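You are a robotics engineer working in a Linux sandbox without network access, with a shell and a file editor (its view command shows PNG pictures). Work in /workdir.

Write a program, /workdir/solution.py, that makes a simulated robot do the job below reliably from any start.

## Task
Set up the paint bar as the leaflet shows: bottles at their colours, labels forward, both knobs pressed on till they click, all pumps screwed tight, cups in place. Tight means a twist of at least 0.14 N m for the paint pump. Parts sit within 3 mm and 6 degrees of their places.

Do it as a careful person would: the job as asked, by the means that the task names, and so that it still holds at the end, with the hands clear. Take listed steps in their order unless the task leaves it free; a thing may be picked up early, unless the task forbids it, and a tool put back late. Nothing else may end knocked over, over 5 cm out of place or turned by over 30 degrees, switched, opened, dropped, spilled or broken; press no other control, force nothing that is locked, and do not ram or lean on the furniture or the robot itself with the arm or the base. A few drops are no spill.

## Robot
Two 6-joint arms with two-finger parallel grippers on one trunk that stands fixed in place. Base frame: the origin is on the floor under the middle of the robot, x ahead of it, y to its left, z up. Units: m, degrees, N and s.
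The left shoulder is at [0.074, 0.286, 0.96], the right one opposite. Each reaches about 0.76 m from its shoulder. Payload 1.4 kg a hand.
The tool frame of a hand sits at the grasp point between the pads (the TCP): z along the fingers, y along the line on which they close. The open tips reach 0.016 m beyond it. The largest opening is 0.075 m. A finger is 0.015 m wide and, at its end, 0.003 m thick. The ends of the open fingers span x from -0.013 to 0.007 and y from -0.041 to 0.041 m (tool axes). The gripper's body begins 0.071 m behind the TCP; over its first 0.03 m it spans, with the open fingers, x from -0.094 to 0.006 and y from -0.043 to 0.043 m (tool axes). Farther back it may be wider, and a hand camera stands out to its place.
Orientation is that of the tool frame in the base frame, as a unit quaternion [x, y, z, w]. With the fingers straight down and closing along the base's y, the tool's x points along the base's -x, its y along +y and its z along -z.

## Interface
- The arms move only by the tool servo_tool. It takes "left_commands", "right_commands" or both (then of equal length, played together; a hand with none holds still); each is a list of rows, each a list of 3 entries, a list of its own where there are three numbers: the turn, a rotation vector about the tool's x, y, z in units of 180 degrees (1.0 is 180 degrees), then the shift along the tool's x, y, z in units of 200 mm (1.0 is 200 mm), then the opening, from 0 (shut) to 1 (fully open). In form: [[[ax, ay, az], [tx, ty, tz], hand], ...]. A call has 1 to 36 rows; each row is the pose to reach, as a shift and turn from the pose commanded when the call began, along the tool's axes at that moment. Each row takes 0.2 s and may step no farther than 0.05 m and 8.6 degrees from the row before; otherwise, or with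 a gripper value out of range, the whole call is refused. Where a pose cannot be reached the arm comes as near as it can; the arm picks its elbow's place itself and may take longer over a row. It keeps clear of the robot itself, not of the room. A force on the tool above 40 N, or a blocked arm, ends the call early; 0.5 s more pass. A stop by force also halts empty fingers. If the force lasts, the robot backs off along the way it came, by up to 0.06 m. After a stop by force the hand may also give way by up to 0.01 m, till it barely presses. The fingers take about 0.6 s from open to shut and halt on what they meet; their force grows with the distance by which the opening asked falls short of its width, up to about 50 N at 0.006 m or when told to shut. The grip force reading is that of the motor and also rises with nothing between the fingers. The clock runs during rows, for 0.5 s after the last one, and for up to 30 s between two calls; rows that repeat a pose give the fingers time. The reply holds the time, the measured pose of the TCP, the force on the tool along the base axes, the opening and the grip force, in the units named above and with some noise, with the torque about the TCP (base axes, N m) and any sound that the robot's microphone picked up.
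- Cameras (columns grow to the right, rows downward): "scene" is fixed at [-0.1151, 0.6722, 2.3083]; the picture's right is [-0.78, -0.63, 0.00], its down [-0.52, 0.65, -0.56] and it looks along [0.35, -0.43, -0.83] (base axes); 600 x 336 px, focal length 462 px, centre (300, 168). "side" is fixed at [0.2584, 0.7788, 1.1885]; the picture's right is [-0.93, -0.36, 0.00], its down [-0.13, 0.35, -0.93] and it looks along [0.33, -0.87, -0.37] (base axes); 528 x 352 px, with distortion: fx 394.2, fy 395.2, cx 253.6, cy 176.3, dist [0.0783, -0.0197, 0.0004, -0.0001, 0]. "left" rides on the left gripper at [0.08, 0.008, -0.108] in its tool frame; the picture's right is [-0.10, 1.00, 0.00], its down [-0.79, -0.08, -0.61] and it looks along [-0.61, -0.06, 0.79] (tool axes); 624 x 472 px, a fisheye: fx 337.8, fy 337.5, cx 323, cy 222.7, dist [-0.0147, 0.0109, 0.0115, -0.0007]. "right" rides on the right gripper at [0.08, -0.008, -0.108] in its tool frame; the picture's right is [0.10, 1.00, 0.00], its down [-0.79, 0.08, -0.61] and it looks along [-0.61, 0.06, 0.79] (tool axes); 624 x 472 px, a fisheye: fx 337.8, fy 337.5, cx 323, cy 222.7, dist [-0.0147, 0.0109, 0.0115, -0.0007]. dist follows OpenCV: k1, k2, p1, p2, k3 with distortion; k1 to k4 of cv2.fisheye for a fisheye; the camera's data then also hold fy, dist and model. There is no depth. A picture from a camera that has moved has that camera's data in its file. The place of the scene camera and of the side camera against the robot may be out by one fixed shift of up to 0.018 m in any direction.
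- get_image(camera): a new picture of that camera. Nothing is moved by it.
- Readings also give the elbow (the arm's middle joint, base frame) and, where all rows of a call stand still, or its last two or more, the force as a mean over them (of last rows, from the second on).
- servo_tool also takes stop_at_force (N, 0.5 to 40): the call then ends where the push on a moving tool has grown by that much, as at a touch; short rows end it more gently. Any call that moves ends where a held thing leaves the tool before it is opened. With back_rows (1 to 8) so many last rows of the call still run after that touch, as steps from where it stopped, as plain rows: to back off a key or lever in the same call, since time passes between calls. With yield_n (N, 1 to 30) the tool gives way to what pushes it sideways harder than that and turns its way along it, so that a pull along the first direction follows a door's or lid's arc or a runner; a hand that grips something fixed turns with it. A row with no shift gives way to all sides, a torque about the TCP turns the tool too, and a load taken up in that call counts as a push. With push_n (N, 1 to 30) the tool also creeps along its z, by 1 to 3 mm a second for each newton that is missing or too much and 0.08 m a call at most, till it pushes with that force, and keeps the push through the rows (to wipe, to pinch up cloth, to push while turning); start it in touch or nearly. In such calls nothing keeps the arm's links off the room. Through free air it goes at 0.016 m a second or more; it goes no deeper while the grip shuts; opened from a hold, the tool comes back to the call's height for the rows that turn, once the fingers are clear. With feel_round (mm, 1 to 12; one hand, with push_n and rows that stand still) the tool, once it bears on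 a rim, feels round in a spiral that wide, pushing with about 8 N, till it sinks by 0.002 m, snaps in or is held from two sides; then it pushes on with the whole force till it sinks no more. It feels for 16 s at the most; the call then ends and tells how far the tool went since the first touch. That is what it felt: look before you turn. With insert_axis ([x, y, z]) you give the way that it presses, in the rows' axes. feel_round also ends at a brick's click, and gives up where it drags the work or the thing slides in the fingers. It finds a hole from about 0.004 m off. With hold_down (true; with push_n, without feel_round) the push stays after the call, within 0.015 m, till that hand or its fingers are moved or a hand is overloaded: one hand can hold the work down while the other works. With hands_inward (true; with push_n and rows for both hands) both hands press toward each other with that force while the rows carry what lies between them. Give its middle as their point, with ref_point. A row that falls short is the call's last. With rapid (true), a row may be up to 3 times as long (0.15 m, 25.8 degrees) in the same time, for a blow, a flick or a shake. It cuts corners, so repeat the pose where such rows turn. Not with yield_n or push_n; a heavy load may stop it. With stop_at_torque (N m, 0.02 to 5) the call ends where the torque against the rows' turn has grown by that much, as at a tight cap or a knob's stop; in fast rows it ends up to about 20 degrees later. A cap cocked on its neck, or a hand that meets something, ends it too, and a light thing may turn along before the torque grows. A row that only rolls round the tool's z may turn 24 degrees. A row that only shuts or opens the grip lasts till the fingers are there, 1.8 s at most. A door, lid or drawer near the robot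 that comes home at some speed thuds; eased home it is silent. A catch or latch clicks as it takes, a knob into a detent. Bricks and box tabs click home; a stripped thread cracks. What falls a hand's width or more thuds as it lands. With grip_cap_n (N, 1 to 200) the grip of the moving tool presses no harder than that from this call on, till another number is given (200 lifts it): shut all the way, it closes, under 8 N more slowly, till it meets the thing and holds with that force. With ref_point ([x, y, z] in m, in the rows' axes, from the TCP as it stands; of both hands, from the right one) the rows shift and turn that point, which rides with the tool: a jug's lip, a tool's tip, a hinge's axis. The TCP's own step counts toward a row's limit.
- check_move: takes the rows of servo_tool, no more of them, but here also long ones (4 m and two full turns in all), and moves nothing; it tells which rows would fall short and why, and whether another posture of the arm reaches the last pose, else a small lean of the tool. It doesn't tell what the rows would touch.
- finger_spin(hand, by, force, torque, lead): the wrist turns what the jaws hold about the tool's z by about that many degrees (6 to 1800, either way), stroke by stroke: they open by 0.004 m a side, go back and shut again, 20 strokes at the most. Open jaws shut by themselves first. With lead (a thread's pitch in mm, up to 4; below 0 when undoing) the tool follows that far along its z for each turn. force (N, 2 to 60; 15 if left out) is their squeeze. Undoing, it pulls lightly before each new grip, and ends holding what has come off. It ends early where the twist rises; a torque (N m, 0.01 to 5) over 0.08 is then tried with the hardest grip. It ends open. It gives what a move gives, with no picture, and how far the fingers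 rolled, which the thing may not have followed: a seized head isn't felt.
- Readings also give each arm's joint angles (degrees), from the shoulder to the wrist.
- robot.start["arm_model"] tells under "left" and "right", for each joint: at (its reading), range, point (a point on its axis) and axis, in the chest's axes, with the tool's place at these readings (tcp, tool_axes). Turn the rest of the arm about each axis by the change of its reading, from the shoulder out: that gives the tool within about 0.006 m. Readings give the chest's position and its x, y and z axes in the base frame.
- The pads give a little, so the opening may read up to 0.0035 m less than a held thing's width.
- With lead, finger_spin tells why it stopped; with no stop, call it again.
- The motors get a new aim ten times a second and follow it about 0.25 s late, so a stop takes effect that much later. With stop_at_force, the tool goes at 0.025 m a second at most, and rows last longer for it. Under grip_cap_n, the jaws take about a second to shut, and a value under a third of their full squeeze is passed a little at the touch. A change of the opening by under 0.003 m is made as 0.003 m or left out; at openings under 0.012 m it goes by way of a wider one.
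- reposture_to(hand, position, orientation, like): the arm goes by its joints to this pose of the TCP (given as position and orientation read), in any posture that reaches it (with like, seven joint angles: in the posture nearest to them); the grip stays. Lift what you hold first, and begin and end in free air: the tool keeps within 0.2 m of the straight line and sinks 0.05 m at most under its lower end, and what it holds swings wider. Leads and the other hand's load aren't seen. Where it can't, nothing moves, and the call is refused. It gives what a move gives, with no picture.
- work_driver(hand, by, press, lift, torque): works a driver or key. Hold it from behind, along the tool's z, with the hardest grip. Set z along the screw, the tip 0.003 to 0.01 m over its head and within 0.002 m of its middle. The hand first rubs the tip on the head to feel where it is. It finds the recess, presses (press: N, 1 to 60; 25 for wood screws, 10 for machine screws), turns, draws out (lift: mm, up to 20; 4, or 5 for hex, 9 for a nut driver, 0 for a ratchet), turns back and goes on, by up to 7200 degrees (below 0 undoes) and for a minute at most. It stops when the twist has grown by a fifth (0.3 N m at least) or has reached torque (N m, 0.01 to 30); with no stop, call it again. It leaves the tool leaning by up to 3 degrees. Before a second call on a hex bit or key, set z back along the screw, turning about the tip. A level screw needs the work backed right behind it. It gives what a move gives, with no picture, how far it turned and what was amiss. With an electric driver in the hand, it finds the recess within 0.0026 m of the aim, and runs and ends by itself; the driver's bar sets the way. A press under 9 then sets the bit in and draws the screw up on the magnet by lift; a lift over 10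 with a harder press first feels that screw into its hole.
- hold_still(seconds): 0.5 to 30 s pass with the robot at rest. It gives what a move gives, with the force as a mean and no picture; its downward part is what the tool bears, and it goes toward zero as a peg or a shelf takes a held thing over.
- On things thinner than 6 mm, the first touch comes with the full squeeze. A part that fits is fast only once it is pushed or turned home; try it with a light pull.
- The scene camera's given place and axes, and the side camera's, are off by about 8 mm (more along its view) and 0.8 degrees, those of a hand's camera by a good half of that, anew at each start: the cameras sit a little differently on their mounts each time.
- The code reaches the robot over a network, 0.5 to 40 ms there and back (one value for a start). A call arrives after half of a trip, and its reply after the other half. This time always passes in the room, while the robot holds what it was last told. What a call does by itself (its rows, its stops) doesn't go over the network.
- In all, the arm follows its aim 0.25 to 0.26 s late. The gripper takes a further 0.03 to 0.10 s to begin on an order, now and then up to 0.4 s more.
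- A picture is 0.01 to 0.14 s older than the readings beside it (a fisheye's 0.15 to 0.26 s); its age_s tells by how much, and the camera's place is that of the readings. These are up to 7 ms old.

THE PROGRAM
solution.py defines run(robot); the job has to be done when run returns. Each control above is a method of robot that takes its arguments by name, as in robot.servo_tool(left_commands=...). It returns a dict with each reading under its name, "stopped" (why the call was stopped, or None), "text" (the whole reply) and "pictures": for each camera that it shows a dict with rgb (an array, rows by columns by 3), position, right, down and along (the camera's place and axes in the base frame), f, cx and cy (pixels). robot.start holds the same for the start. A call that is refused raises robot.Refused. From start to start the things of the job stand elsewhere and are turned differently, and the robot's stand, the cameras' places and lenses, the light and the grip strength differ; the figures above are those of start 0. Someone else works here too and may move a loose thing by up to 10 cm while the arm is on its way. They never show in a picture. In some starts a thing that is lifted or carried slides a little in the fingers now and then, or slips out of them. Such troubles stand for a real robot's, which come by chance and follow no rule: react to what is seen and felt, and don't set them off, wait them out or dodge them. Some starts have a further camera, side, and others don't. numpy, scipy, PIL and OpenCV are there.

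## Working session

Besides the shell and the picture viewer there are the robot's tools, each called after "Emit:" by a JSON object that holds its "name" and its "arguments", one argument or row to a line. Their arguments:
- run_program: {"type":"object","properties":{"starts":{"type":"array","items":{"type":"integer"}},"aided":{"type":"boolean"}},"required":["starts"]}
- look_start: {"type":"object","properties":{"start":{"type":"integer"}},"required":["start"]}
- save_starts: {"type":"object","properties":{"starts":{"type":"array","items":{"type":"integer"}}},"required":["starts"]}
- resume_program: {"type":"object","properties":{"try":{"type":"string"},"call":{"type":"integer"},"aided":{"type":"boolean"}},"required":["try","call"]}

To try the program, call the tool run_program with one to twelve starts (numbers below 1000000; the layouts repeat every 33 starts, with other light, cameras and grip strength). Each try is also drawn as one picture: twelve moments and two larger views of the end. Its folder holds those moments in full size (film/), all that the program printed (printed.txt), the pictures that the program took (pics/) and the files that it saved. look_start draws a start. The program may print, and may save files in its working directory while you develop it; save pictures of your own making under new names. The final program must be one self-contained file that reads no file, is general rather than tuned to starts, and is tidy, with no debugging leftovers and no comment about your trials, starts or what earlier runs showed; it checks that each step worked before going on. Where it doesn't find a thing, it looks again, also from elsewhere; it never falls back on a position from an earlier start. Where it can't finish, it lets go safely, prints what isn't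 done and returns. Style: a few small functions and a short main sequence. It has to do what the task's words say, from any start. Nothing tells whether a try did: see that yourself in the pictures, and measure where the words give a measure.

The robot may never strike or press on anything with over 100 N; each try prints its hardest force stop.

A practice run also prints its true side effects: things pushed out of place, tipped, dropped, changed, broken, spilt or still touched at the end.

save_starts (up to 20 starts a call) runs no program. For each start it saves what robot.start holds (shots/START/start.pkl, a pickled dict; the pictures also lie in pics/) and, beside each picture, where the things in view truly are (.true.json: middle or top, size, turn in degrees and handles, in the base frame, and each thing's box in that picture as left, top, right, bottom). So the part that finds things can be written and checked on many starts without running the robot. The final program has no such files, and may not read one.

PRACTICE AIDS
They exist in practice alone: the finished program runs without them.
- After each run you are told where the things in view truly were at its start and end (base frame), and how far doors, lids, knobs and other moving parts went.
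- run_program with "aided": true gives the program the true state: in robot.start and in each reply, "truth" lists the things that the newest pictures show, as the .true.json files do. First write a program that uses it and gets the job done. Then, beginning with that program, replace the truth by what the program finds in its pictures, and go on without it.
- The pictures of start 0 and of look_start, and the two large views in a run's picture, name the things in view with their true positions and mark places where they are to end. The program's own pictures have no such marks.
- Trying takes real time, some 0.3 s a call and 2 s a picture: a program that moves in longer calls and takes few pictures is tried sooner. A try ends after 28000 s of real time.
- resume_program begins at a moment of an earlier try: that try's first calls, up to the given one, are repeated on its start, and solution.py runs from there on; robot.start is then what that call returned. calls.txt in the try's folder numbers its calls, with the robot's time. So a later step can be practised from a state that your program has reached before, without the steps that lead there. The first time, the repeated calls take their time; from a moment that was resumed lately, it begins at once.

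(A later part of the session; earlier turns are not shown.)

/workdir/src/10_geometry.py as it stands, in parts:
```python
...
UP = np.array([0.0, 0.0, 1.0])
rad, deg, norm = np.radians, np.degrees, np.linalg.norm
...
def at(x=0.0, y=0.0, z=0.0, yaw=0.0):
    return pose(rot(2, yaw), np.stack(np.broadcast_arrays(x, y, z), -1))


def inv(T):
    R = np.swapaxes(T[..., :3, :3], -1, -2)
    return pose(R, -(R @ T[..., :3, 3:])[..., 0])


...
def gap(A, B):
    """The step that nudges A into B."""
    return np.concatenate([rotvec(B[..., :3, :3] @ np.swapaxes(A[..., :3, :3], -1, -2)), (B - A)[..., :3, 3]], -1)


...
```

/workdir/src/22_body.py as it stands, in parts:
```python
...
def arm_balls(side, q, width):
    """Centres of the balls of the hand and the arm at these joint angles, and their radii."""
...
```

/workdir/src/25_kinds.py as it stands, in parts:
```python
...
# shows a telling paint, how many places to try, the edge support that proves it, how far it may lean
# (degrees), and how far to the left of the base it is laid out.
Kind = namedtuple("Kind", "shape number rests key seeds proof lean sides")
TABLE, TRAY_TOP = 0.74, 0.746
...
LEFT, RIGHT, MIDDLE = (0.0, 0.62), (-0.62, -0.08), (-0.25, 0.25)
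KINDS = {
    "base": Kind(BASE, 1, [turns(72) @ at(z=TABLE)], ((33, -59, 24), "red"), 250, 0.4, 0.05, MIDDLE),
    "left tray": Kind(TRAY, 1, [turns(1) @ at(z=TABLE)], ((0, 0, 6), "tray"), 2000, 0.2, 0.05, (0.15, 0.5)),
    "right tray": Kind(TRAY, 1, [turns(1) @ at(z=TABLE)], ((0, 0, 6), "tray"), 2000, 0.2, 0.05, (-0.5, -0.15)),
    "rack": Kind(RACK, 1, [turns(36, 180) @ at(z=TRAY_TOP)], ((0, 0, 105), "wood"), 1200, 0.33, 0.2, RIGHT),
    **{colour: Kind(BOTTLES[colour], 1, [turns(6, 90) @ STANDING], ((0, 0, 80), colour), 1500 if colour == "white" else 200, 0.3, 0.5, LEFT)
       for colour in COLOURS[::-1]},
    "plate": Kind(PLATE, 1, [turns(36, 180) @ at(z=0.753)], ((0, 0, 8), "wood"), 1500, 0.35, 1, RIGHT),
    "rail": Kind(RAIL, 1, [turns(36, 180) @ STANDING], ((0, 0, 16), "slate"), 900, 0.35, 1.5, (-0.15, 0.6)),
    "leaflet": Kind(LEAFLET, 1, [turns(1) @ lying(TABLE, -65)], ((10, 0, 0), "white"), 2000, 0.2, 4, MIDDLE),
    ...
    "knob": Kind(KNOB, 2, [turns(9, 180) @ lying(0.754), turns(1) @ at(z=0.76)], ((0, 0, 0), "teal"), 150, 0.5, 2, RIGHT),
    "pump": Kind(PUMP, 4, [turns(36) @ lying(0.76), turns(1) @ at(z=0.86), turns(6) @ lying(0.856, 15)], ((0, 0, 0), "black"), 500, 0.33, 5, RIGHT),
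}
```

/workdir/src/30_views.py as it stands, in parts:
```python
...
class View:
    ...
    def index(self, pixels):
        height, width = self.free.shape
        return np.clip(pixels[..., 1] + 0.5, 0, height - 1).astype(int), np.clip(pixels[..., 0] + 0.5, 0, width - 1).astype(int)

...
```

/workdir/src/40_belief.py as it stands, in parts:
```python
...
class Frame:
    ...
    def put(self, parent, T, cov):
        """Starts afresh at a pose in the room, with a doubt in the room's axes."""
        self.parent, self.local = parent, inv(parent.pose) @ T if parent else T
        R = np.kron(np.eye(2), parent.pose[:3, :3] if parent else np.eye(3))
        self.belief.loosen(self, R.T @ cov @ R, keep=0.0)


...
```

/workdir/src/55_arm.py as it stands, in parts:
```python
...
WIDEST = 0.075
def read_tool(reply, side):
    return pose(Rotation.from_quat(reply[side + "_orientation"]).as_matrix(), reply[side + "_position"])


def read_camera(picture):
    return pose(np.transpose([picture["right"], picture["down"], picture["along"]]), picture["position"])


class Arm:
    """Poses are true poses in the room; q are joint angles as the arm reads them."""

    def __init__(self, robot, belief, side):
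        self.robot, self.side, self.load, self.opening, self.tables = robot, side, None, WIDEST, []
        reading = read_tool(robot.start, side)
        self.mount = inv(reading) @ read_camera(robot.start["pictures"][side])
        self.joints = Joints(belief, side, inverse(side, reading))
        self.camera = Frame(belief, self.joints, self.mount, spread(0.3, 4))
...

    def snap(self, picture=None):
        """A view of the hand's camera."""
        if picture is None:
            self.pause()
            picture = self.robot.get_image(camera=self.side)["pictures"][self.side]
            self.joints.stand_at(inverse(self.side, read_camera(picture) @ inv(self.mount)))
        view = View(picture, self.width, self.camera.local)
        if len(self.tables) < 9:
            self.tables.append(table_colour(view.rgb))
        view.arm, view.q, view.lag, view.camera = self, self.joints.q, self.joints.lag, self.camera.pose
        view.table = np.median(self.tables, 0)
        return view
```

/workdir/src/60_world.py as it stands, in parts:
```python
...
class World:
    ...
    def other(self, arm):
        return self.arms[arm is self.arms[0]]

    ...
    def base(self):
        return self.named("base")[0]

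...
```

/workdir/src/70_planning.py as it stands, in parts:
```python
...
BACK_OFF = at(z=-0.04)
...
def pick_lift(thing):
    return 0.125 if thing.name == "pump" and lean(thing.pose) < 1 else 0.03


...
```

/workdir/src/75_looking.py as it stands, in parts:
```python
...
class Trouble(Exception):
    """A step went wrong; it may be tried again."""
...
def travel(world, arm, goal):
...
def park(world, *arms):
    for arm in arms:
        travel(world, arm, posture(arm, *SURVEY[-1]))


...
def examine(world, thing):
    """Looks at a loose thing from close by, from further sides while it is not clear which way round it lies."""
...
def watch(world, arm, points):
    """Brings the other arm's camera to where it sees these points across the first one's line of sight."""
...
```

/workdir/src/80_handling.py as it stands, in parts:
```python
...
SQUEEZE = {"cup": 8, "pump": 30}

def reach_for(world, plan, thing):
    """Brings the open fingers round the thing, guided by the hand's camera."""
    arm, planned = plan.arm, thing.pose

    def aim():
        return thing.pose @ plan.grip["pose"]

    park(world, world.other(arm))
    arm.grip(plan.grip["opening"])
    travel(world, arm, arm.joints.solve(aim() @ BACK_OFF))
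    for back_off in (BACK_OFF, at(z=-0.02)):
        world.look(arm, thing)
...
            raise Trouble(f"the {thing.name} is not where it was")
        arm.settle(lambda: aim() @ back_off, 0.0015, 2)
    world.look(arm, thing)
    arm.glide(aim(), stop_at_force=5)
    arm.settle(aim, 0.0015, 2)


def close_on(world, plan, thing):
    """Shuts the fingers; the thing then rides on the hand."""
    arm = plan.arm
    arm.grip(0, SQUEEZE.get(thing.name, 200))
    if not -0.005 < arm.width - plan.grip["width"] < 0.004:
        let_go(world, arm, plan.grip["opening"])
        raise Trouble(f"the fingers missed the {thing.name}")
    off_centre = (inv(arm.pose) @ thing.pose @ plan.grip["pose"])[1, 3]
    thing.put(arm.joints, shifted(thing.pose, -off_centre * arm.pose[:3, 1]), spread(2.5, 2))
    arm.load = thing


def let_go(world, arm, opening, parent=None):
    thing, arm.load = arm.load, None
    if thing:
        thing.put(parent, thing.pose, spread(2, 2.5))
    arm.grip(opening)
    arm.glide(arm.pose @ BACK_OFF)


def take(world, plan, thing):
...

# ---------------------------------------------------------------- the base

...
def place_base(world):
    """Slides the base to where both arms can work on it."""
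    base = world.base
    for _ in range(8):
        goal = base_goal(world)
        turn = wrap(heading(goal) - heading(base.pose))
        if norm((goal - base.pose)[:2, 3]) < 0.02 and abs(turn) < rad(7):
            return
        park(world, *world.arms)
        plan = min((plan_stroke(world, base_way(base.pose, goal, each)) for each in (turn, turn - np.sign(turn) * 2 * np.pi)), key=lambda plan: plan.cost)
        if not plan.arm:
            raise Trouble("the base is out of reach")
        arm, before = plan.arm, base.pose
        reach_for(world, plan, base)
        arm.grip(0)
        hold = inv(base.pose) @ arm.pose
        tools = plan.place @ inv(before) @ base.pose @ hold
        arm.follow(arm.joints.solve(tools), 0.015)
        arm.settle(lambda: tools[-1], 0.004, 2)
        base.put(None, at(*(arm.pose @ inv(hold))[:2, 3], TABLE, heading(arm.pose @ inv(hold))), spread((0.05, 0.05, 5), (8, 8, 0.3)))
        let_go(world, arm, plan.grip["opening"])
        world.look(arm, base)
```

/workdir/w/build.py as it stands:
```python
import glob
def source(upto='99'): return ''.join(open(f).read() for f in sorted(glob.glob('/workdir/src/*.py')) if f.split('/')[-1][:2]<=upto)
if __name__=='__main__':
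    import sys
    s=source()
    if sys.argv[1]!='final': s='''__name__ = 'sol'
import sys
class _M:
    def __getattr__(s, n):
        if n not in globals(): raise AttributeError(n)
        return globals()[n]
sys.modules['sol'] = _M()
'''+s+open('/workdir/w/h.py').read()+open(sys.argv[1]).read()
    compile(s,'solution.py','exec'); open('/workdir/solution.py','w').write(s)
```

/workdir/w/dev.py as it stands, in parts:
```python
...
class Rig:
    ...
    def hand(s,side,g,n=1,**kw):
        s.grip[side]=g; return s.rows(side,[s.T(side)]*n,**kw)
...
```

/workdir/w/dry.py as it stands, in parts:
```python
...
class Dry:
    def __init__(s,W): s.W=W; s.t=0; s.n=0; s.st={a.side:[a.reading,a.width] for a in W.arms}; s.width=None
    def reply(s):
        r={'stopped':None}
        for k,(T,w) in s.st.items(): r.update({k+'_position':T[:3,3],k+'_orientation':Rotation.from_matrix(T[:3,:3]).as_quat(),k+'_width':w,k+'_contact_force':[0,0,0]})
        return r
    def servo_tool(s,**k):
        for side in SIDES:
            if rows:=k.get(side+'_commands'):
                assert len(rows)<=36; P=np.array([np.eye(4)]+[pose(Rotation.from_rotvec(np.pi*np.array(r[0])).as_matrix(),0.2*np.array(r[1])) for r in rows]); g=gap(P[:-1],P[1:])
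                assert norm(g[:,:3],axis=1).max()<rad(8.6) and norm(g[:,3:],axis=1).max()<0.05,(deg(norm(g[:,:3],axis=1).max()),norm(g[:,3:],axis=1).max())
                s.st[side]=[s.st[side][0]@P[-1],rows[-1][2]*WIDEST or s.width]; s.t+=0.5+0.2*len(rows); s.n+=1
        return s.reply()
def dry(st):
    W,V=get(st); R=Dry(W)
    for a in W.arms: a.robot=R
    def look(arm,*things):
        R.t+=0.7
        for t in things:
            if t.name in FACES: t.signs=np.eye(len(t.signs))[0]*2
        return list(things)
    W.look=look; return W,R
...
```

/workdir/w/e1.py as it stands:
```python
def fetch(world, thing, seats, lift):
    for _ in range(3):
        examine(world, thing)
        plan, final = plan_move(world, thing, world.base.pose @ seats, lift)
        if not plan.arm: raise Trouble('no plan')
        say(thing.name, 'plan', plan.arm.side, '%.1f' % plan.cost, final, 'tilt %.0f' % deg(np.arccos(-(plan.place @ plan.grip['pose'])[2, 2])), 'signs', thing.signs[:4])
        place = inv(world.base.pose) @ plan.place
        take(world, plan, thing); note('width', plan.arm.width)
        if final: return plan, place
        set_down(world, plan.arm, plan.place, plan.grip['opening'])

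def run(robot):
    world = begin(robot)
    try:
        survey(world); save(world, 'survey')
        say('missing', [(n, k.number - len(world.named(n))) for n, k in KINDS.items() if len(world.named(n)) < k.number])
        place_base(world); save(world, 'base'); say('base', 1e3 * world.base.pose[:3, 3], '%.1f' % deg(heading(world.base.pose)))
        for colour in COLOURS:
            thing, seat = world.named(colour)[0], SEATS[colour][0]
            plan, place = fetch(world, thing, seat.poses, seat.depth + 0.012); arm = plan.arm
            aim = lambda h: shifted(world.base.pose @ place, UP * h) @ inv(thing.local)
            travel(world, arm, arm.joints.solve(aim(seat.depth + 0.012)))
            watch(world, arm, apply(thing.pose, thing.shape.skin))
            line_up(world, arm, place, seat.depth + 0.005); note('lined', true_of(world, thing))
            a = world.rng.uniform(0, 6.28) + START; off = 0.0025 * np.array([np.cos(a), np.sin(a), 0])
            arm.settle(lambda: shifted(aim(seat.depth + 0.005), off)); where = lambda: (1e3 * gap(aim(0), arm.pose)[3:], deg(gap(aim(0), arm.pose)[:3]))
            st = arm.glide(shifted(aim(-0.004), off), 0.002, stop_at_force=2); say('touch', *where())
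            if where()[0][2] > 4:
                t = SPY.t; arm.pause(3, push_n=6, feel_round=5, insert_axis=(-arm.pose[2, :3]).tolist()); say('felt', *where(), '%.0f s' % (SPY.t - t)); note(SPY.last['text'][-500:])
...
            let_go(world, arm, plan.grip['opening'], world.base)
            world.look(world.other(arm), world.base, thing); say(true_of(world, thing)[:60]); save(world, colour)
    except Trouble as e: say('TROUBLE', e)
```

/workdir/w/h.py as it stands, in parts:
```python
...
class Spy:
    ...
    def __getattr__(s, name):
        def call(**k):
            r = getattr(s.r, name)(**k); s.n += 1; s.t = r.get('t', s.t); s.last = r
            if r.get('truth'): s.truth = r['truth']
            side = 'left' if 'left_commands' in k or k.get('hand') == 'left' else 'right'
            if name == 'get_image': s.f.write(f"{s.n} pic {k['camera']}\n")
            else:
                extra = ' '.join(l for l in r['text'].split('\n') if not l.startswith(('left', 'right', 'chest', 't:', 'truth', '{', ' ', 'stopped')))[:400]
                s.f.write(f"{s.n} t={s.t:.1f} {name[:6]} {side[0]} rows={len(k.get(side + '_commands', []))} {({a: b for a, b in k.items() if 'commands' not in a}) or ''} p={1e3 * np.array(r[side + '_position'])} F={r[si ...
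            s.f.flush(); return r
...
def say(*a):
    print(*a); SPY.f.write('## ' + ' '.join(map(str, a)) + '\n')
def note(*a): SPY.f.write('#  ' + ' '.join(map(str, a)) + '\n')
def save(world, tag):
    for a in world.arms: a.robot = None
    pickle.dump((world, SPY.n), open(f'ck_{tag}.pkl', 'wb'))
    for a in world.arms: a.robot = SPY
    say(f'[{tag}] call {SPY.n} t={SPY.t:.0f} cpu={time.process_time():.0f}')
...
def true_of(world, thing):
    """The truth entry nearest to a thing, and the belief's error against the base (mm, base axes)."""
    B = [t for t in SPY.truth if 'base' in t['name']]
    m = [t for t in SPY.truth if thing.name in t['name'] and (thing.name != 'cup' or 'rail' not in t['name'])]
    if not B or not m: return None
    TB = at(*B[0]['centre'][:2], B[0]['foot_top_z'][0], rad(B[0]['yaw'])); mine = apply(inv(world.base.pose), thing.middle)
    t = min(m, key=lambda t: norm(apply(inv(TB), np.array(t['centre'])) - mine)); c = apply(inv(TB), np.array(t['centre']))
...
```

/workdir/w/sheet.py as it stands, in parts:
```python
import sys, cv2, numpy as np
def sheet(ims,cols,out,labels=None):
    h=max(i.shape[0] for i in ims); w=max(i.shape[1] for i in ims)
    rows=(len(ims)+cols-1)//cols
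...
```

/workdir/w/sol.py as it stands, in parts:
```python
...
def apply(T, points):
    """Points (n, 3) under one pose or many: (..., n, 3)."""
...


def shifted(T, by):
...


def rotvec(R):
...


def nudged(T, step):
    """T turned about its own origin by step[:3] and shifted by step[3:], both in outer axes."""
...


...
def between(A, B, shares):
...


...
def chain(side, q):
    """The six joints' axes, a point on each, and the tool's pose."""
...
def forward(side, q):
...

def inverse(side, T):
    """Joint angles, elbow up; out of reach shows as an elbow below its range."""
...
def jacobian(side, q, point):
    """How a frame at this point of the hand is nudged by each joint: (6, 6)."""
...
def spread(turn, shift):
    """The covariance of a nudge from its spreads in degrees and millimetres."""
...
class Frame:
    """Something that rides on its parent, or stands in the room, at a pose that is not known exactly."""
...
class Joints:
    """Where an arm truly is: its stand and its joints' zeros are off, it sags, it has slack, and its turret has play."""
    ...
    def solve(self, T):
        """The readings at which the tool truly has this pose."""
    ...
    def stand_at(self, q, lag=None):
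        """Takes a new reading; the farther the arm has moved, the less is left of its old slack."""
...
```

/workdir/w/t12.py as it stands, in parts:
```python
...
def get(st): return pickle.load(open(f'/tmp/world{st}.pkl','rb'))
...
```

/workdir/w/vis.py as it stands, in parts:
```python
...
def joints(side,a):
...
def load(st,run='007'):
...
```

View /workdir/w/a.png

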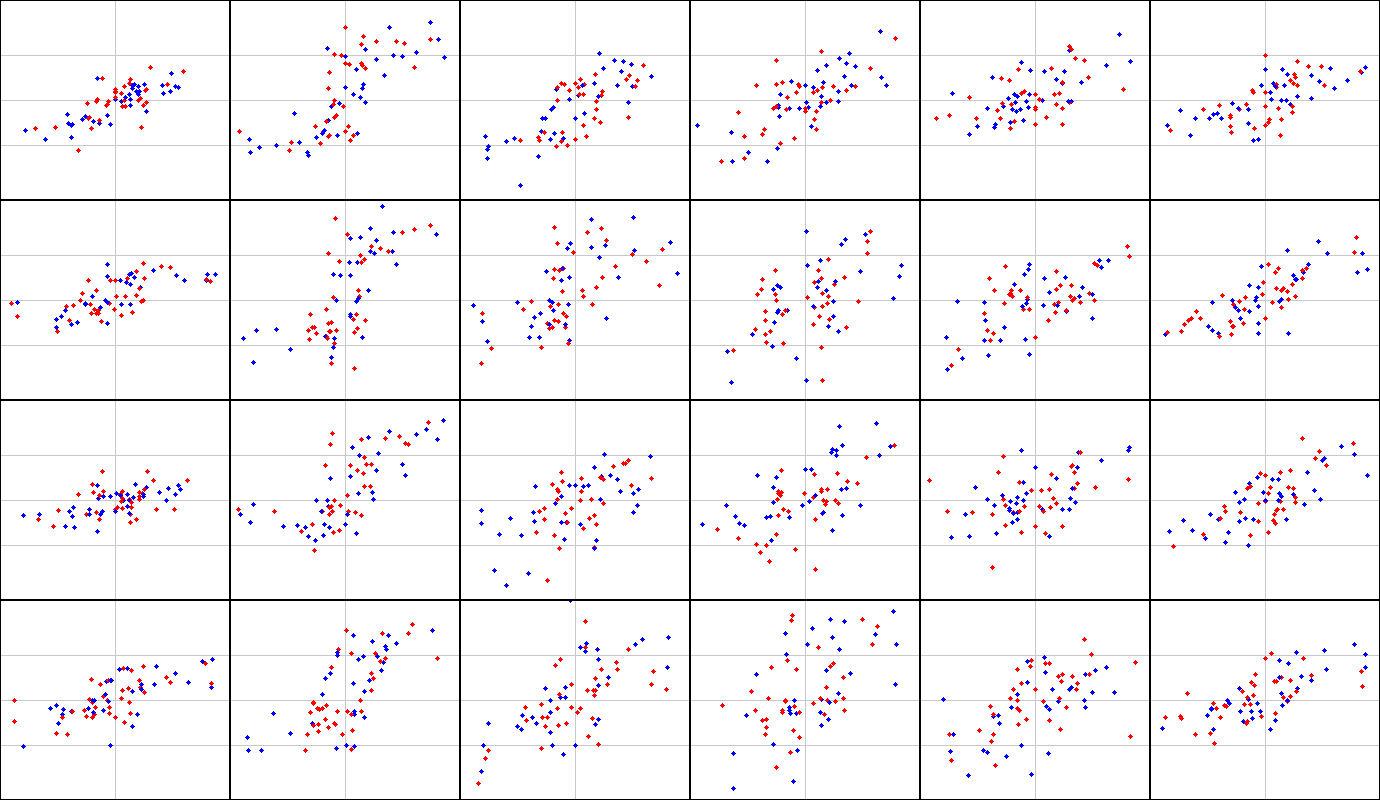

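```bash
cd /workdir/w; cat > t24.py <<'E'
from vis import *
D=pickle.load(open(f'../runs/012_start13/wig.pkl','rb'))
d=[o for o in D if o[0]=='L']; c=deg([o[2] for o in d]); m=deg([o[3] for o in d]); a=deg([joints('left',np.array(o[5]['left_joint angles'])) for o in d])
print(d[3][5]); print('ik-angles',(m-a).mean(0),(m-a).std(0))
for k in range(1,34): print(d[k][4],'dc',c[k]-c[k-1],'e',c[k]-a[k]-(m-a).mean(0))
E
python t24.py | sed 's/  */ /g'
```

```text
{'left_position': [0.4217, 0.1523, 1.0581], 'left_orientation': [0.14, 0.914, -0.052, 0.378], 'left_contact_force': [0.0, 0.5, -0.7], 'left_ft_torque': [-0.05, -0.01, -0.04], 'left_width': 0.0749, 'left_grasp_force': 0.1, 'left_joint angles': [23.9, -3.5, 0.0, 99.0, 39.9, 95.1, 4.3], 'left_elbow': [0.064, 0.298, 1.2241], "left joints allow a turn about the tool's z of": [120.0, -110.0]}
ik-angles [ 0. 0.02 0.01 -0.02 0.01 -0. ] [0.05 0.04 0.08 0.08 0.07 0.05]
8 dc [ 0. 0.23 -0.01 -0.28 -0.24 -0.01] e [-0.17 -0.07 0.02 -0.3 -0.37 0.15]
1 dc [ 0.37 0.34 -0.04 0.2 0.27 0. ] e [ 0. 0.28 -0.22 0.1 -0.3 0.15]
4 dc [-0.32 -0.53 -0.22 -0.02 -0.76 0.84] e [-0.22 -0.26 -0.34 0.08 -0.56 0.19]
9 dc [-0.66 -3.44 1.06 0. 3.42 3.44] e [-0.08 -0.69 0.32 0.08 0.76 0.43]
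1 dc [ 0.11 0. 0. -0.47 0.26 0.07] e [ 0.03 -0.39 0.12 -0.08 0.32 0.29]
1 dc [ 0. 0. 0. -1.75 -1.06 0. ] e [-0.07 -0.39 0.02 -0.63 -0.35 0.19]
5 dc [ 0.89 -2.65 1.34 1.64 -1.59 0. ] e [ 0.22 -0.74 0.56 0.21 -0.53 -0.01]
8 dc [ 0.23 -1.52 0.56 -0.11 1.34 -2.45] e [ 0.15 -0.66 0.53 0.1 0.3 -0.16]
1 dc [ 0.28 0. -0.32 -0.27 -0.58 0.29] e [ 0.23 -0.46 0.21 -0.17 -0.38 -0.07]
2 dc [0. 0. 0. 0. 0. 0.] e [ 0.23 -0.46 0.21 -0.17 -0.38 -0.07]
4 dc [ 0.18 0.73 -0.13 0.06 0. -0.43] e [ 0.21 0.17 0.08 -0.12 -0.28 -0.4 ]
2 dc [ 0.16 0.64 0.15 0.24 -0.35 -0.24] e [ 0.17 0.5 0.14 0.22 -0.33 -0.33]
4 dc [ 0.27 -0.42 -1.24 -0.17 -0.72 -0.75] e [ 0.24 -0.02 -0.6 -0.04 -0.25 -0.18]
1 dc [ 0. 0.69 0. 0.3 -0.05 -0.09] e [ 0.24 0.57 -0.5 0.16 -0.3 -0.26]
2 dc [ 0.63 1.08 0. 0. 1.18 -3.04] e [ 0.37 0.45 -0.3 -0.04 0.28 -0.31]
2 dc [-0.65 1.33 -0.93 -0.61 -0.58 0.84] e [ 0.02 0.18 -0.23 -0.55 -0.2 0.14]
5 dc [-0.94 -1.36 1.38 0.57 2.02 0. ] e [-0.12 -0.28 0.04 0.12 0.42 0.04]
5 dc [ 1.17 3.44 -1.9 2.45 0. -0.88] e [ 0.25 0.66 -0.75 0.66 0.12 -0.15]
8 dc [-0.07 0.7 0.46 0.12 -0.33 0.59] e [ 0.08 0.26 -0.1 0.09 -0.21 0.34]
8 dc [0. 0. 0. 0. 0. 0.] e [ 0.08 0.26 -0.1 0.09 -0.21 0.34]
2 dc [ 0.08 -0. 0.3 -0.09 0. 0.16] e [ 0.16 0.26 0.2 -0. -0.21 0.5 ]
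2 dc [ 0. 0. 0. -1.08 -2.52 0.09] e [ 0.06 0.26 0.1 -0.48 -0.43 0.29]
1 dc [-0.18 0.09 -0.15 -0.24 -0.21 0.15] e [ 0.08 0.35 -0.05 -0.02 -0.33 0.25]
8 dc [ 0. -0.4 -0.51 0.3 0.07 0. ] e [ 0.08 -0.05 -0.36 0.18 -0.16 0.15]
2 dc [0.04 0.05 1.85 0.54 1.35 1.29] e [0.02 0. 0.29 0.52 0.19 0.34]
5 dc [1.47 3.44 0.55 0.67 0. 0.37] e [ 0.2 0.54 0.14 0.39 -0.01 0.01]
8 dc [ 0. -0.54 -0.01 0. 0.18 0. ] e [ 0.3 0. 0.12 -0.01 0.26 0.01]
4 dc [ 0. -0.61 -0.66 -0.39 -0.51 -1.79] e [ 0.1 -0.51 -0.34 -0.2 -0.15 -0.08]
9 dc [ 0. 1.81 -0.28 0. 0. 0.3 ] e [ 0.1 0.69 -0.51 -0. -0.05 0.01]
2 dc [0. 0. 0. 0. 0. 0.] e [ 0.1 0.69 -0.41 -0.1 -0.05 0.01]
8 dc [-2.08 0. -1.2 0. -0.51 1.63] e [-0.28 0.09 -0.31 -0.2 -0.25 0.14]
1 dc [-1.98 -0.47 -0.42 0.77 -0.26 1.19] e [-0.26 -0.37 -0.33 -0.03 -0.41 0.14]
1 dc [ 0.22 -0.33 0. 0. 0.09 -0.11] e [-0.04 -0.6 -0.33 -0.03 -0.22 0.03]
```

```bash
cd /workdir/w; cat > t25.py <<'E'
from vis import *
from scipy.optimize import least_squares
S=[]
for st in (13,22):
    D=pickle.load(open(f'../runs/012_start{st}/wig.pkl','rb'))
    for tag in ('R','L','load'):
        d=[o for o in D if o[0]==tag]; side=d[0][1]; c=deg([o[2] for o in d]); m=deg([o[3] for o in d]); a=deg([joints(side,np.array(o[5][side+' '.join(['_joint','angles'])])) for o in d]); a+=(m-a).mean(0)
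        J=jacobian(side,d[0][3],forward(side,d[0][3])[:3,3])[3:]*rad(1)*1e3
        S.append((tag,c,m,a,np.array([o[4] for o in d]),J))
def sim(p,c,m,n,mode):
    de,soft,k=p[:6],p[6:12],p[12:18]; e=np.zeros(6); out=[]
    for i in range(1,len(c)):
        dc=c[i]-c[i-1]; x=e+dc; en=de*np.tanh(np.abs(x/de)**soft)**(1/soft)*np.sign(x)+k*dc/np.sqrt(n[i]); dm=m[i]-m[i-1]
        out.append(dm-(x-en)); seen=x-dm
        e=np.clip(seen,-de*p[18],de*p[18])*p[19]+en*(1-p[19])
    return np.array(out)
f=lambda p:np.concatenate([sim(p,c,m,n,0).ravel() for tag,c,m,a,n,J in S])
r=least_squares(f,np.r_[.2,.55,.35,.3,.3,.25,[2]*6,[0]*6,1.2,.7],bounds=(np.r_[[.02]*6,[.3]*6,[-1]*6,.5,0],np.r_[[2]*6,[8]*6,[1]*6,5,1]),loss='soft_l1',f_scale=.2); print(r.x)
for tag,c,m,a,n,J in S:
    R=sim(r.x,c,m,n,0); R0=np.diff(m-c,axis=0); small=abs(np.diff(c,axis=0)).max(1)<1
    print(tag,R.std(0),'cart',(R@J.T).std(0),'small',(R[small]@J.T).std(0),'| raw',(R0@J.T).std(0),(R0[small]@J.T).std(0))
R=np.concatenate([sim(r.x,c,m,n,0) for tag,c,m,a,n,J in S]); print(np.corrcoef(R.T))
DC=np.concatenate([np.diff(c,axis=0)/np.sqrt(n[1:,None]) for tag,c,m,a,n,J in S]); print(np.linalg.lstsq(DC,R,rcond=None)[0])
E
python t25.py
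```

```text
[ 0.26  0.56  0.44  0.56  0.36  0.38  0.48  1.43  0.76  0.4   0.52  0.45 -0.03  0.01  0.02 -0.02 -0.01 -0.02  1.82  0.71]
R [0.09 0.15 0.2  0.18 0.13 0.13] cart [0.75 0.59 1.21] small [0.61 0.5  0.83] | raw [1.39 1.55 3.32] [0.94 0.91 1.53]
L [0.1  0.12 0.14 0.17 0.16 0.13] cart [0.52 0.56 0.79] small [0.5  0.54 0.77] | raw [1.94 1.63 3.21] [1.2  1.04 2.55]
load [0.1  0.13 0.19 0.22 0.22 0.13] cart [0.65 0.59 0.96] small [0.49 0.54 0.75] | raw [1.97 1.73 3.42] [1.23 0.96 2.65]
R [0.09 0.14 0.19 0.19 0.13 0.14] cart [0.76 0.53 1.21] small [0.49 0.55 0.63] | raw [1.51 1.57 2.86] [0.96 0.87 1.6 ]
L [0.1  0.18 0.22 0.22 0.2  0.15] cart [0.68 0.51 1.23] small [0.56 0.45 0.66] | raw [2.03 1.37 3.33] [1.35 0.89 2.57]
load [0.12 0.16 0.2  0.25 0.21 0.13] cart [0.72 0.65 1.06] small [0.57 0.64 0.85] | raw [2.01 1.55 3.51] [1.33 0.92 2.93]
[[ 1.    0.13  0.01  0.09  0.6   0.2 ]
 [ 0.13  1.   -0.45  0.35  0.09 -0.1 ]
 [ 0.01 -0.45  1.   -0.57  0.01  0.05]
 [ 0.09  0.35 -0.57  1.    0.04 -0.04]
 [ 0.6   0.09  0.01  0.04  1.    0.3 ]
 [ 0.2  -0.1   0.05 -0.04  0.3   1.  ]]
[[-0.01 -0.02  0.03 -0.04 -0.03  0.02]
 [ 0.02  0.01  0.05 -0.01  0.02  0.01]
 [-0.   -0.02  0.03 -0.02  0.    0.01]
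 [ 0.   -0.    0.04  0.   -0.    0.  ]
 [-0.02  0.01 -0.01 -0.02 -0.   -0.  ]
 [-0.01 -0.02  0.02  0.02 -0.03 -0.  ]]
```

```bash
cd /workdir/w; cat > t26.py <<'E'
from vis import *
from scipy.optimize import least_squares
S=[];TA=[];EE=[]
for st in (13,22):
    D=pickle.load(open(f'../runs/012_start{st}/wig.pkl','rb'))
    for tag in ('R','L','load'):
        d=[o for o in D if o[0]==tag]; side=d[0][1]; c=deg([o[2] for o in d]); m=deg([o[3] for o in d])
        J=jacobian(side,d[0][3],forward(side,d[0][3])[:3,3])[3:]*rad(1)*1e3
        S.append((tag,c,m,np.array([o[4] for o in d]),J))
        for o in d[1:]:
            TA.append(jacobian(side,o[3],forward(side,o[3])[:3,3]).T@np.r_[o[5][side+'_ft_torque'],o[5][side+'_contact_force']]); EE.append(o[2]-o[3])
TA,EE=np.array(TA),np.array(EE)
for j in range(6):
    k=np.polyfit(EE[:,j],TA[:,j],1); print(j,k,'resid Nm %.3f'%(TA[:,j]-np.polyval(k,EE[:,j])).std())
def dahl(e,dq,de,la): s=de*np.sign(dq); return s+(e-s)*np.exp(-abs(dq)/la)
def sim(p,c,m,n):
    de,la=p[:6],p[6:12]; e=np.zeros(6); out=[]; g=np.linspace(0,1,200)[:,None]
    for i in range(1,len(c)):
        dc=c[i]-c[i-1]; dm=m[i]-m[i-1]; qs=g*(dc+np.sign(dc)*.5); cs=qs+dahl(e,qs,de,la)-e
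        dq=np.array([np.interp(abs(dc[j]),cs[:,j]*np.sign(dc[j]),qs[:,j]) if dc[j] else 0 for j in range(6)])
        out.append(dm-dq); e=np.clip((e+dc-dm)*p[12]+(1-p[12])*dahl(e,dm,de,la),-de*p[13],de*p[13])
    return np.array(out)
f=lambda p:np.concatenate([(sim(p,c,m,n)@np.r_[J/3,np.eye(6)].T).ravel() for tag,c,m,n,J in S])
r=least_squares(f,np.r_[.2,.55,.35,.3,.3,.25,[.2]*6,.7,1.0],bounds=(np.r_[[.02]*6,[.01]*6,0,.5],np.r_[[2]*6,[8]*6,1,1.001]),loss='soft_l1',f_scale=.2,diff_step=1e-2); print(r.x)
for tag,c,m,n,J in S:
    R=sim(r.x,c,m,n); small=abs(np.diff(c,axis=0)).max(1)<1
    print(tag,R.std(0),'cart',(R@J.T).std(0),'small',(R[small]@J.T).std(0))
E
python t26.py
```

```text
0 [-8.27  0.  ] resid Nm 0.226
1 [-26.11   0.2 ] resid Nm 0.452
2 [-50.56   0.09] resid Nm 0.345
3 [-10.1   -0.01] resid Nm 0.228
4 [-1.76  0.01] resid Nm 0.102
5 [-1.39  0.  ] resid Nm 0.034
[0.24 0.55 0.47 0.43 0.32 0.34 0.25 0.08 0.07 0.11 0.19 0.15 0.77 1.  ]
R [0.11 0.19 0.22 0.21 0.14 0.15] cart [0.91 0.69 1.49] small [0.67 0.48 0.84]
L [0.11 0.14 0.17 0.22 0.18 0.16] cart [0.64 0.7  1.05] small [0.58 0.59 1.12]
load [0.12 0.17 0.22 0.23 0.22 0.15] cart [0.7  0.62 1.13] small [0.45 0.45 1.01]
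R [0.09 0.17 0.21 0.21 0.16 0.16] cart [0.95 0.56 1.28] small [0.68 0.48 0.77]
L [0.11 0.19 0.24 0.27 0.24 0.17] cart [0.79 0.58 1.41] small [0.64 0.44 1.01]
load [0.11 0.17 0.21 0.27 0.22 0.14] cart [0.81 0.67 1.18] small [0.65 0.54 0.93]
```

```bash
cd /workdir/w; cat > t27.py <<'E'
from vis import *
for st in (13,22):
    D=pickle.load(open(f'../runs/012_start{st}/wig.pkl','rb')); M={}
    for tag in ('L','load'):
        d=[o for o in D if o[0]==tag][1:]; W=np.array([np.r_[o[5]['left_ft_torque'],o[5]['left_contact_force']] for o in d]); q=np.mean([o[3] for o in d],0)
        M[tag]=W.mean(0),np.mean([o[2]-o[3] for o in d],0),q; print(tag,W.mean(0),W.std(0))
    q=M['load'][2]; J=jacobian('left',q,forward('left',q)[:3,3]); de=M['load'][1]-M['L'][1]; dW=M['load'][0]-M['L'][0]; print('tau',J.T@dW,'de',deg(de),'kp',-(J.T@dW)/de, 'per N',J[5])
E
python t27.py; cd ..; grep -h "w=23" runs/011_start*/log.txt | grep -v "rows=1 \|rows=2 \|rows=3 \|stop" | sed 's/.*F=//' | cut -c1-50 | head -20
```

```text
L [-0.    0.   -0.    0.07  0.05 -0.07] [0.02 0.02 0.02 0.65 0.61 0.65]
load [ 0.    0.03 -0.   -0.02 -0.09 -2.68] [0.02 0.02 0.02 0.78 0.74 0.7 ]
tau [-0.06  0.96  1.01  0.36  0.06 -0.01] de [-0.05 -0.66 -0.88 -1.92 -0.02 -0.03] kp [-68.08  83.04  65.97  10.7  137.81 -18.81] per N [-0.   -0.36 -0.37 -0.13 -0.01  0.  ]
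L [ 0.   -0.   -0.    0.14  0.14 -0.  ] [0.02 0.03 0.02 0.77 0.68 0.65]
load [ 0.01  0.06 -0.   -0.04 -0.01 -2.74] [0.02 0.03 0.02 0.77 0.61 0.75]
tau [-0.08  1.02  1.1   0.42  0.07 -0.01] de [-0.05 -0.66 -1.   -2.15 -0.16  0.04] kp [-85.6   89.26  63.17  11.14  25.11  19.21] per N [-0.   -0.36 -0.37 -0.12 -0.01  0.  ]
[-0.7, 0.6, -3.2] M=[-0.04, -0.01, 0.01] w=23.2  
[0.7, -0.7, -2.9] M=[-0.02, 0.01, -0.05] w=23.2  
[1.4, 0.3, -1.8] M=[-0.01, 0.0, 0.02] w=23.2  
[-0.6, 0.2, -1.9] M=[0.01, 0.04, -0.05] w=23.2  
[-2.3, 1.5, -3.3] M=[0.01, 0.02, 0.01] w=23.0  
[-0.3, 1.2, -4.9] M=[-0.01, 0.01, -0.03] w=23.3  
[0.6, 0.6, -2.0] M=[-0.02, 0.03, -0.02] w=23.3  
[-0.2, -2.6, -3.2] M=[-0.02, 0.02, -0.02] w=23.3  
[1.4, -0.8, -3.2] M=[-0.02, 0.04, -0.01] w=23.0  
[-1.7, 1.7, -3.0] M=[-0.02, -0.03, -0.02] w=23.0  
[0.8, -0.5, -1.9] M=[-0.03, 0.05, -0.03] w=23.0  
[1.7, 0.1, -2.8] M=[0.0, 0.01, 0.03] w=23.4  
[1.6, -0.5, -2.4] M=[0.02, -0.01, 0.01] w=23.4  
[1.6, -1.6, -1.4] M=[-0.03, 0.04, -0.04] w=23.1  
[0.5, 1.1, -3.2] M=[0.0, 0.06, -0.03] w=23.1  
[-2.0, 2.9, -3.1] M=[0.01, 0.06, -0.04] w=23.1  
[-0.4, 0.0, -1.7] M=[0.04, 0.08, -0.05] w=23.1  
```

```bash
cd /workdir; python - <<'E'
p='src/55_arm.py'; s=open(p).read()
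a=s.index('class Arm:'); b=s.index('    def snap(')
s=s[:a]+'''# The joints are springs (N m per radian) with friction: each trails its order by a slack that builds up over a short way.
STIFFNESS = np.array([80, 80, 75, 10.5, 10, 10])
SLACK, SLACK_WAY = rad([0.24, 0.55, 0.45, 0.42, 0.32, 0.34]), rad([0.25, 0.08, 0.07, 0.11, 0.19, 0.15])


def trail(slack, move):
    full = SLACK * np.sign(move)
    return full + (slack - full) * np.exp(-abs(move) / SLACK_WAY)


class Arm:
    """Poses are true poses in the room; q are joint angles as the arm reads them.
    The order last given is q plus the slack, the flex under the load's weight and the press, and a trim."""

    def __init__(self, robot, belief, side):
        self.robot, self.side, self.load, self.opening, self.tables = robot, side, None, WIDEST, []
        reading = read_tool(robot.start, side)
        self.mount = inv(reading) @ read_camera(robot.start["pictures"][side])
        self.joints = Joints(belief, side, inverse(side, reading))
        self.camera = Frame(belief, self.joints, self.mount, spread(0.3, 4))
        self.order, self.slack, self.trim, self.pull = self.joints.q, np.zeros(6), np.zeros(6), 0.0
        self.read(robot.start)

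    @property
    def pose(self):
        return self.joints.pose

    def read(self, reply):
        self.reply, self.width = reply, reply[self.side + "_width"]
        self.force = np.array(reply.get(self.side + "_mean force", reply[self.side + "_contact_force"]))
        self.joints.stand_at(inverse(self.side, read_tool(reply, self.side)))
        return reply.get("stopped")

    def balls(self, q=None, width=None):
        q, width = self.joints.q if q is None else q, self.width if width is None else width
        centres, radii = arm_balls(self.side, q + self.joints.bias, width)
        return apply(self.joints.foot, centres), radii

    def flex(self, qs, pull):
        """How far the orders must lead the joints to pull upward with this force, at the load's middle or the finger tips."""
        axes, points, tools = chain(self.side, qs)
        spot = apply(tools, apply(self.load.local, self.load.shape.centre) if self.load else (0, 0, 0.014))
        return np.cross(axes, spot[..., None, :] - points)[..., 2] * np.array(pull)[..., None] / STIFFNESS

    def play(self, orders, **options):
        """Runs one row for each order. Gives why it was stopped, if it was."""
        steps = inv(forward(self.side, self.order)) @ forward(self.side, orders)
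        rows = [[(rotvec(step) / np.pi).tolist(), (step[:3, 3] / 0.2).tolist(), self.opening / WIDEST] for step in steps]
        self.order = orders[-1]
        return self.read(self.robot.servo_tool(**{self.side + "_commands": rows}, **options))

    def pause(self, rows=1, **options):
        return self.play([self.order] * rows, **options)

    def follow(self, path, pace=0.04, press=None, **options):
        """Goes along a dense path, at most the pace (m) a row, starting and stopping gently.
        With a press (N, downward) it is in touch with something; else it bears its load through free air."""
        pull = -press if press is not None else self.load.kind.weight if self.load else 0.0
        while len(path):
            start, slacks = self.joints.q, [self.slack]
            for move in np.diff(np.r_[[start], path], axis=0):
                slacks.append(trail(slacks[-1], move))
            pulls = np.linspace(self.pull, pull, len(path) + 1)[1:] if press else np.full(len(path), pull)
            orders = np.r_[[self.order], path + slacks[1:] + self.flex(path, pulls) + self.trim]
            steps = gap(*forward(self.side, [orders[:-1], orders[1:]]))
            way = np.r_[0, np.cumsum(np.maximum(norm(steps[:, :3], axis=1) / min(rad(8), 4 * pace), norm(steps[:, 3:], axis=1) / pace) + 1e-9)]
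            end = max(np.searchsorted(way, 22, "right") - 1, 1)
            time = np.linspace(0, 1, int(1.3 * way[end]) + 2)[1:]
            marks = way[end] * (time - 0.3 * np.sin(2 * np.pi * time) / (2 * np.pi))
            stopped = self.play(np.transpose([np.interp(np.r_[marks, way[end]], way, joint) for joint in orders.T]), **options)
            self.slack, self.pull = slacks[end], pulls[end - 1]
            if stopped:
                self.order = self.joints.q + self.slack + self.flex(self.joints.q, self.pull) + self.trim
                return stopped
            if press is None:
                self.learn(path[end - 1] - self.joints.q)
            path = path[end:]

    def learn(self, short):
        """Puts down what a move through free air fell short by to slack, and the rest to trim."""
        slack = np.clip(self.slack + 0.77 * short, -SLACK, SLACK)
        self.slack, self.trim = slack, self.trim + short + self.slack - slack
        if not self.load:
            excess = self.trim - np.clip(self.trim, -SLACK, SLACK)
            self.order, self.trim = self.order - excess, self.trim - excess

    def line(self, T):
        """The path on which the tool goes straight to a pose."""
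        step = gap(self.pose, T)
        return self.joints.solve(between(self.pose, T, np.linspace(0, 1, int(100 * norm(step[3:]) + 30 * norm(step[:3])) + 2)[1:]))

    def glide(self, T, pace=0.02, **options):
        return self.follow(self.line(T), pace, **options)

    def settle(self, aim, within=0.001, tries=4, point=(0, 0, 0)):
        """Nudges the tool till this point of it stands where the pose puts it; the height matters less."""
        for _ in range(tries):
            if norm((apply(aim, point) - apply(self.pose, point)) * (1, 1, 0.4)) + 0.02 * norm(gap(self.pose, aim)[:3]) < within:
                break
            self.glide(aim)

    def grip(self, opening, force=200):
        self.opening = np.clip(opening, 0, WIDEST)
        self.pause(grip_cap_n=force)

'''+s[b:]
open(p,'w').write(s)
p='src/25_kinds.py'; s=open(p).read()
s=s.replace('''# (degrees), and how far to the left of the base it is laid out.
Kind = namedtuple("Kind", "shape number rests key seeds proof lean sides")''','''# (degrees), how far to the left of the base it is laid out, and its weight (N).
Kind = namedtuple("Kind", "shape number rests key seeds proof lean sides weight", defaults=[0.0])''')
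s=s.replace("0.3, 0.5, LEFT)","0.3, 0.5, LEFT, 2.7)").replace("0.35, 1, RIGHT)","0.35, 1, RIGHT, 0.5)").replace("1.5, (-0.15, 0.6))","1.5, (-0.15, 0.6), 1.0)").replace("0.33, 5, RIGHT)","0.33, 5, RIGHT, 0.25)")
open(p,'w').write(s)

p='src/80_handling.py'; s=open(p).read()
a=s.index('def reach_for'); b=s.index('# ---------------------------------------------------------------- the base')
s=s[:a]+'''def reach_for(world, plan, thing):
    """Brings the open fingers round the thing, guided by the hand's camera."""
    arm, planned = plan.arm, thing.pose
    park(world, world.other(arm))
    arm.grip(plan.grip["opening"])
    travel(world, arm, arm.joints.solve(planned @ plan.grip["pose"] @ BACK_OFF))
    for back_off in (0.02, 0.0):
        world.look(arm, thing)
        if norm(gap(planned, thing.pose)[3:]) > 0.015:
            raise Trouble(f"the {thing.name} is not where it was")
        arm.settle(thing.pose @ plan.grip["pose"] @ at(z=-back_off), 0.0015, 2)


def close_on(world, plan, thing):
    """Shuts the fingers; the thing then rides on the hand."""
    arm = plan.arm
    arm.grip(0, SQUEEZE.get(thing.name, 200))
    if not -0.005 < arm.width - plan.grip["width"] < 0.004:
        let_go(world, arm, plan.grip["opening"])
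        raise Trouble(f"the fingers missed the {thing.name}")
    off_centre = (inv(arm.pose) @ thing.pose @ plan.grip["pose"])[1, 3]
    thing.put(arm.joints, shifted(thing.pose, -off_centre * arm.pose[:3, 1]), spread(2, 2))
    arm.load = thing


def let_go(world, arm, opening, parent=None):
    thing, arm.load = arm.load, None
    if thing:
        thing.put(parent, thing.pose, spread(2, 2.5))
    arm.grip(opening)
    arm.glide(arm.pose @ BACK_OFF)


def take(world, plan, thing):
    reach_for(world, plan, thing)
    lift = pick_lift(thing)
    close_on(world, plan, thing)
    plan.arm.glide(shifted(plan.arm.pose, UP * lift))
    world.look(plan.arm, thing)


def set_down(world, arm, place, opening):
    travel(world, arm, arm.joints.solve(shifted(place, UP * 0.03) @ inv(arm.load.local)))
    world.look(arm, arm.load)
    arm.glide(shifted(place, UP * 0.004) @ inv(arm.load.local))
    arm.glide(shifted(place, UP * -0.003) @ inv(arm.load.local), press=0.5)
    let_go(world, arm, opening)


def over(world, arm, place, height, beside=(0, 0)):
    """The tool's pose that holds the load this high over its place on the base."""
    return shifted(world.base.pose @ place, (*beside, height)) @ inv(arm.load.local)


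def height_over(world, arm, place):
    return arm.load.pose[2, 3] - (world.base.pose @ place)[2, 3]


def line_up(world, arm, place, height):
    """Holds the load this high over its place, as both cameras see it."""
    for _ in range(3):
        arm.settle(over(world, arm, place, height), 0.002, 2)
        for eye in (arm, world.other(arm)):
            world.look(eye, world.base, arm.load)
        step = gap(arm.pose, over(world, arm, place, height))
        if norm(step[3:]) + 0.1 * norm(step[:3]) < 0.004:
            break


# Where to try beside the spot at which a seat is seen.
PECKS = [(0, 0)] * 2 + [radius * np.array([np.cos(angle), np.sin(angle)])
                        for radius, count in ((0.0012, 5), (0.0024, 9)) for angle in 4 * np.pi * np.arange(count) / count]


def peck(world, arm, place, rim, foot):
    """Dips the load's foot into its seat, whose rim it meets at this height; where it lands on the rim, it tries beside."""
    for tried, beside in enumerate(PECKS):
        if tried % 4 == 0:
            line_up(world, arm, place, rim + 0.005)
        arm.settle(over(world, arm, place, rim + 0.003, beside), 0.0007, 4, apply(arm.load.local, foot))
        arm.glide(over(world, arm, place, rim - 0.007, beside), 0.004, press=-arm.pull)
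        if height_over(world, arm, place) < rim - 0.004:
            return
        arm.glide(over(world, arm, place, rim + 0.004, beside))
    raise Trouble(f"the {arm.load.name} does not go into its seat")


'''+s[b:]
s=s.replace('''        arm.follow(arm.joints.solve(tools), 0.015)
        arm.settle(lambda: tools[-1], 0.004, 2)
''','''        arm.follow(arm.joints.solve(tools), 0.015, press=0)
        arm.glide(nudged(tools[-1], gap(arm.pose, tools[-1])), press=0)
        arm.glide(arm.pose, press=0)
''')
open(p,'w').write(s)
p='w/e1.py'; s=open(p).read()
a=s.index("            aim = lambda"); b=s.index("            let_go(")
s=s[:a]+'''            travel(world, arm, arm.joints.solve(over(world, arm, place, seat.depth + 0.012)))
            watch(world, arm, apply(thing.pose, thing.shape.skin)); n = SPY.n
            peck(world, arm, place, seat.depth, (0, 0, 0)); say('in after', SPY.n - n, 'calls')
            arm.glide(over(world, arm, place, 0.003), 0.005, press=-arm.pull); arm.glide(over(world, arm, place, -0.002), 0.005, press=1)
            world.look(world.other(arm), world.base, thing); note('down', true_of(world, thing))
'''+s[b:]
s=s.replace("say('TROUBLE', e)","say('TROUBLE', e); save(world, 'trouble')").replace("        examine(world, thing)\n","        if len(thing.doubtful_faces) or thing.name in ('knob', 'pump'): examine(world, thing)\n")
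open(p,'w').write(s)
p='w/h.py'; s=open(p).read()
s+='''_follow = Arm.follow
def _f(self, path, *a, **k):
    r = _follow(self, path, *a, **k); T = forward(self.side, path[-1]); g = gap(T, forward(self.side, self.joints.q))
    SPY.f.seek(SPY.f.tell() - 1); SPY.f.write(f" err={1e3 * g[3:]} {deg(norm(g[:3])):.1f} trim={deg(self.trim)} {'P%.1f' % k['press'] if 'press' in k else ''}\\n"); return r
Arm.follow = _f
'''
s=s.replace("if not l.startswith(('left', 'right', 'chest', 't:', 'truth', '{', ' ', 'stopped')))","if l and not l.startswith(('left', 'right', 'chest', 't:', 'truth', '{', ' ', 'stopped')))")
open(p,'w').write(s)
p='w/dry.py'; s=open(p).read()
s=s.replace("s.st={a.side:[a.reading,a.width] for a in W.arms}","s.st={a.side:[forward(a.side,a.joints.q),a.width] for a in W.arms}")
s=s.replace("    for a in W.arms: a.robot=R\n","    for a in W.arms: a.robot=R; a.order,a.slack,a.trim,a.pull=a.joints.q,np.zeros(6),np.zeros(6),0\n    for t in W.things: t.kind=KINDS[t.name]; t.shape=t.kind.shape\n    import vis; vis.STIFFNESS=vis.STIFFNESS*1e3; vis.SLACK=vis.SLACK*1e-3\n")
open(p,'w').write(s)
E
sed -i 's/^        Router.*//' w/dry.py; cd w; python dry.py 3 19; cd ..; python w/build.py w/e1.py
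```

```text
3 [ 0.56 -0.14] -176 -> [ 0.45 -0.08] -90 sim 27 s, 13 calls, cpu 0
19 [ 0.5 -0.1] 18 -> [ 0.4 -0.1] -90 sim 30 s, 13 calls, cpu 0
```

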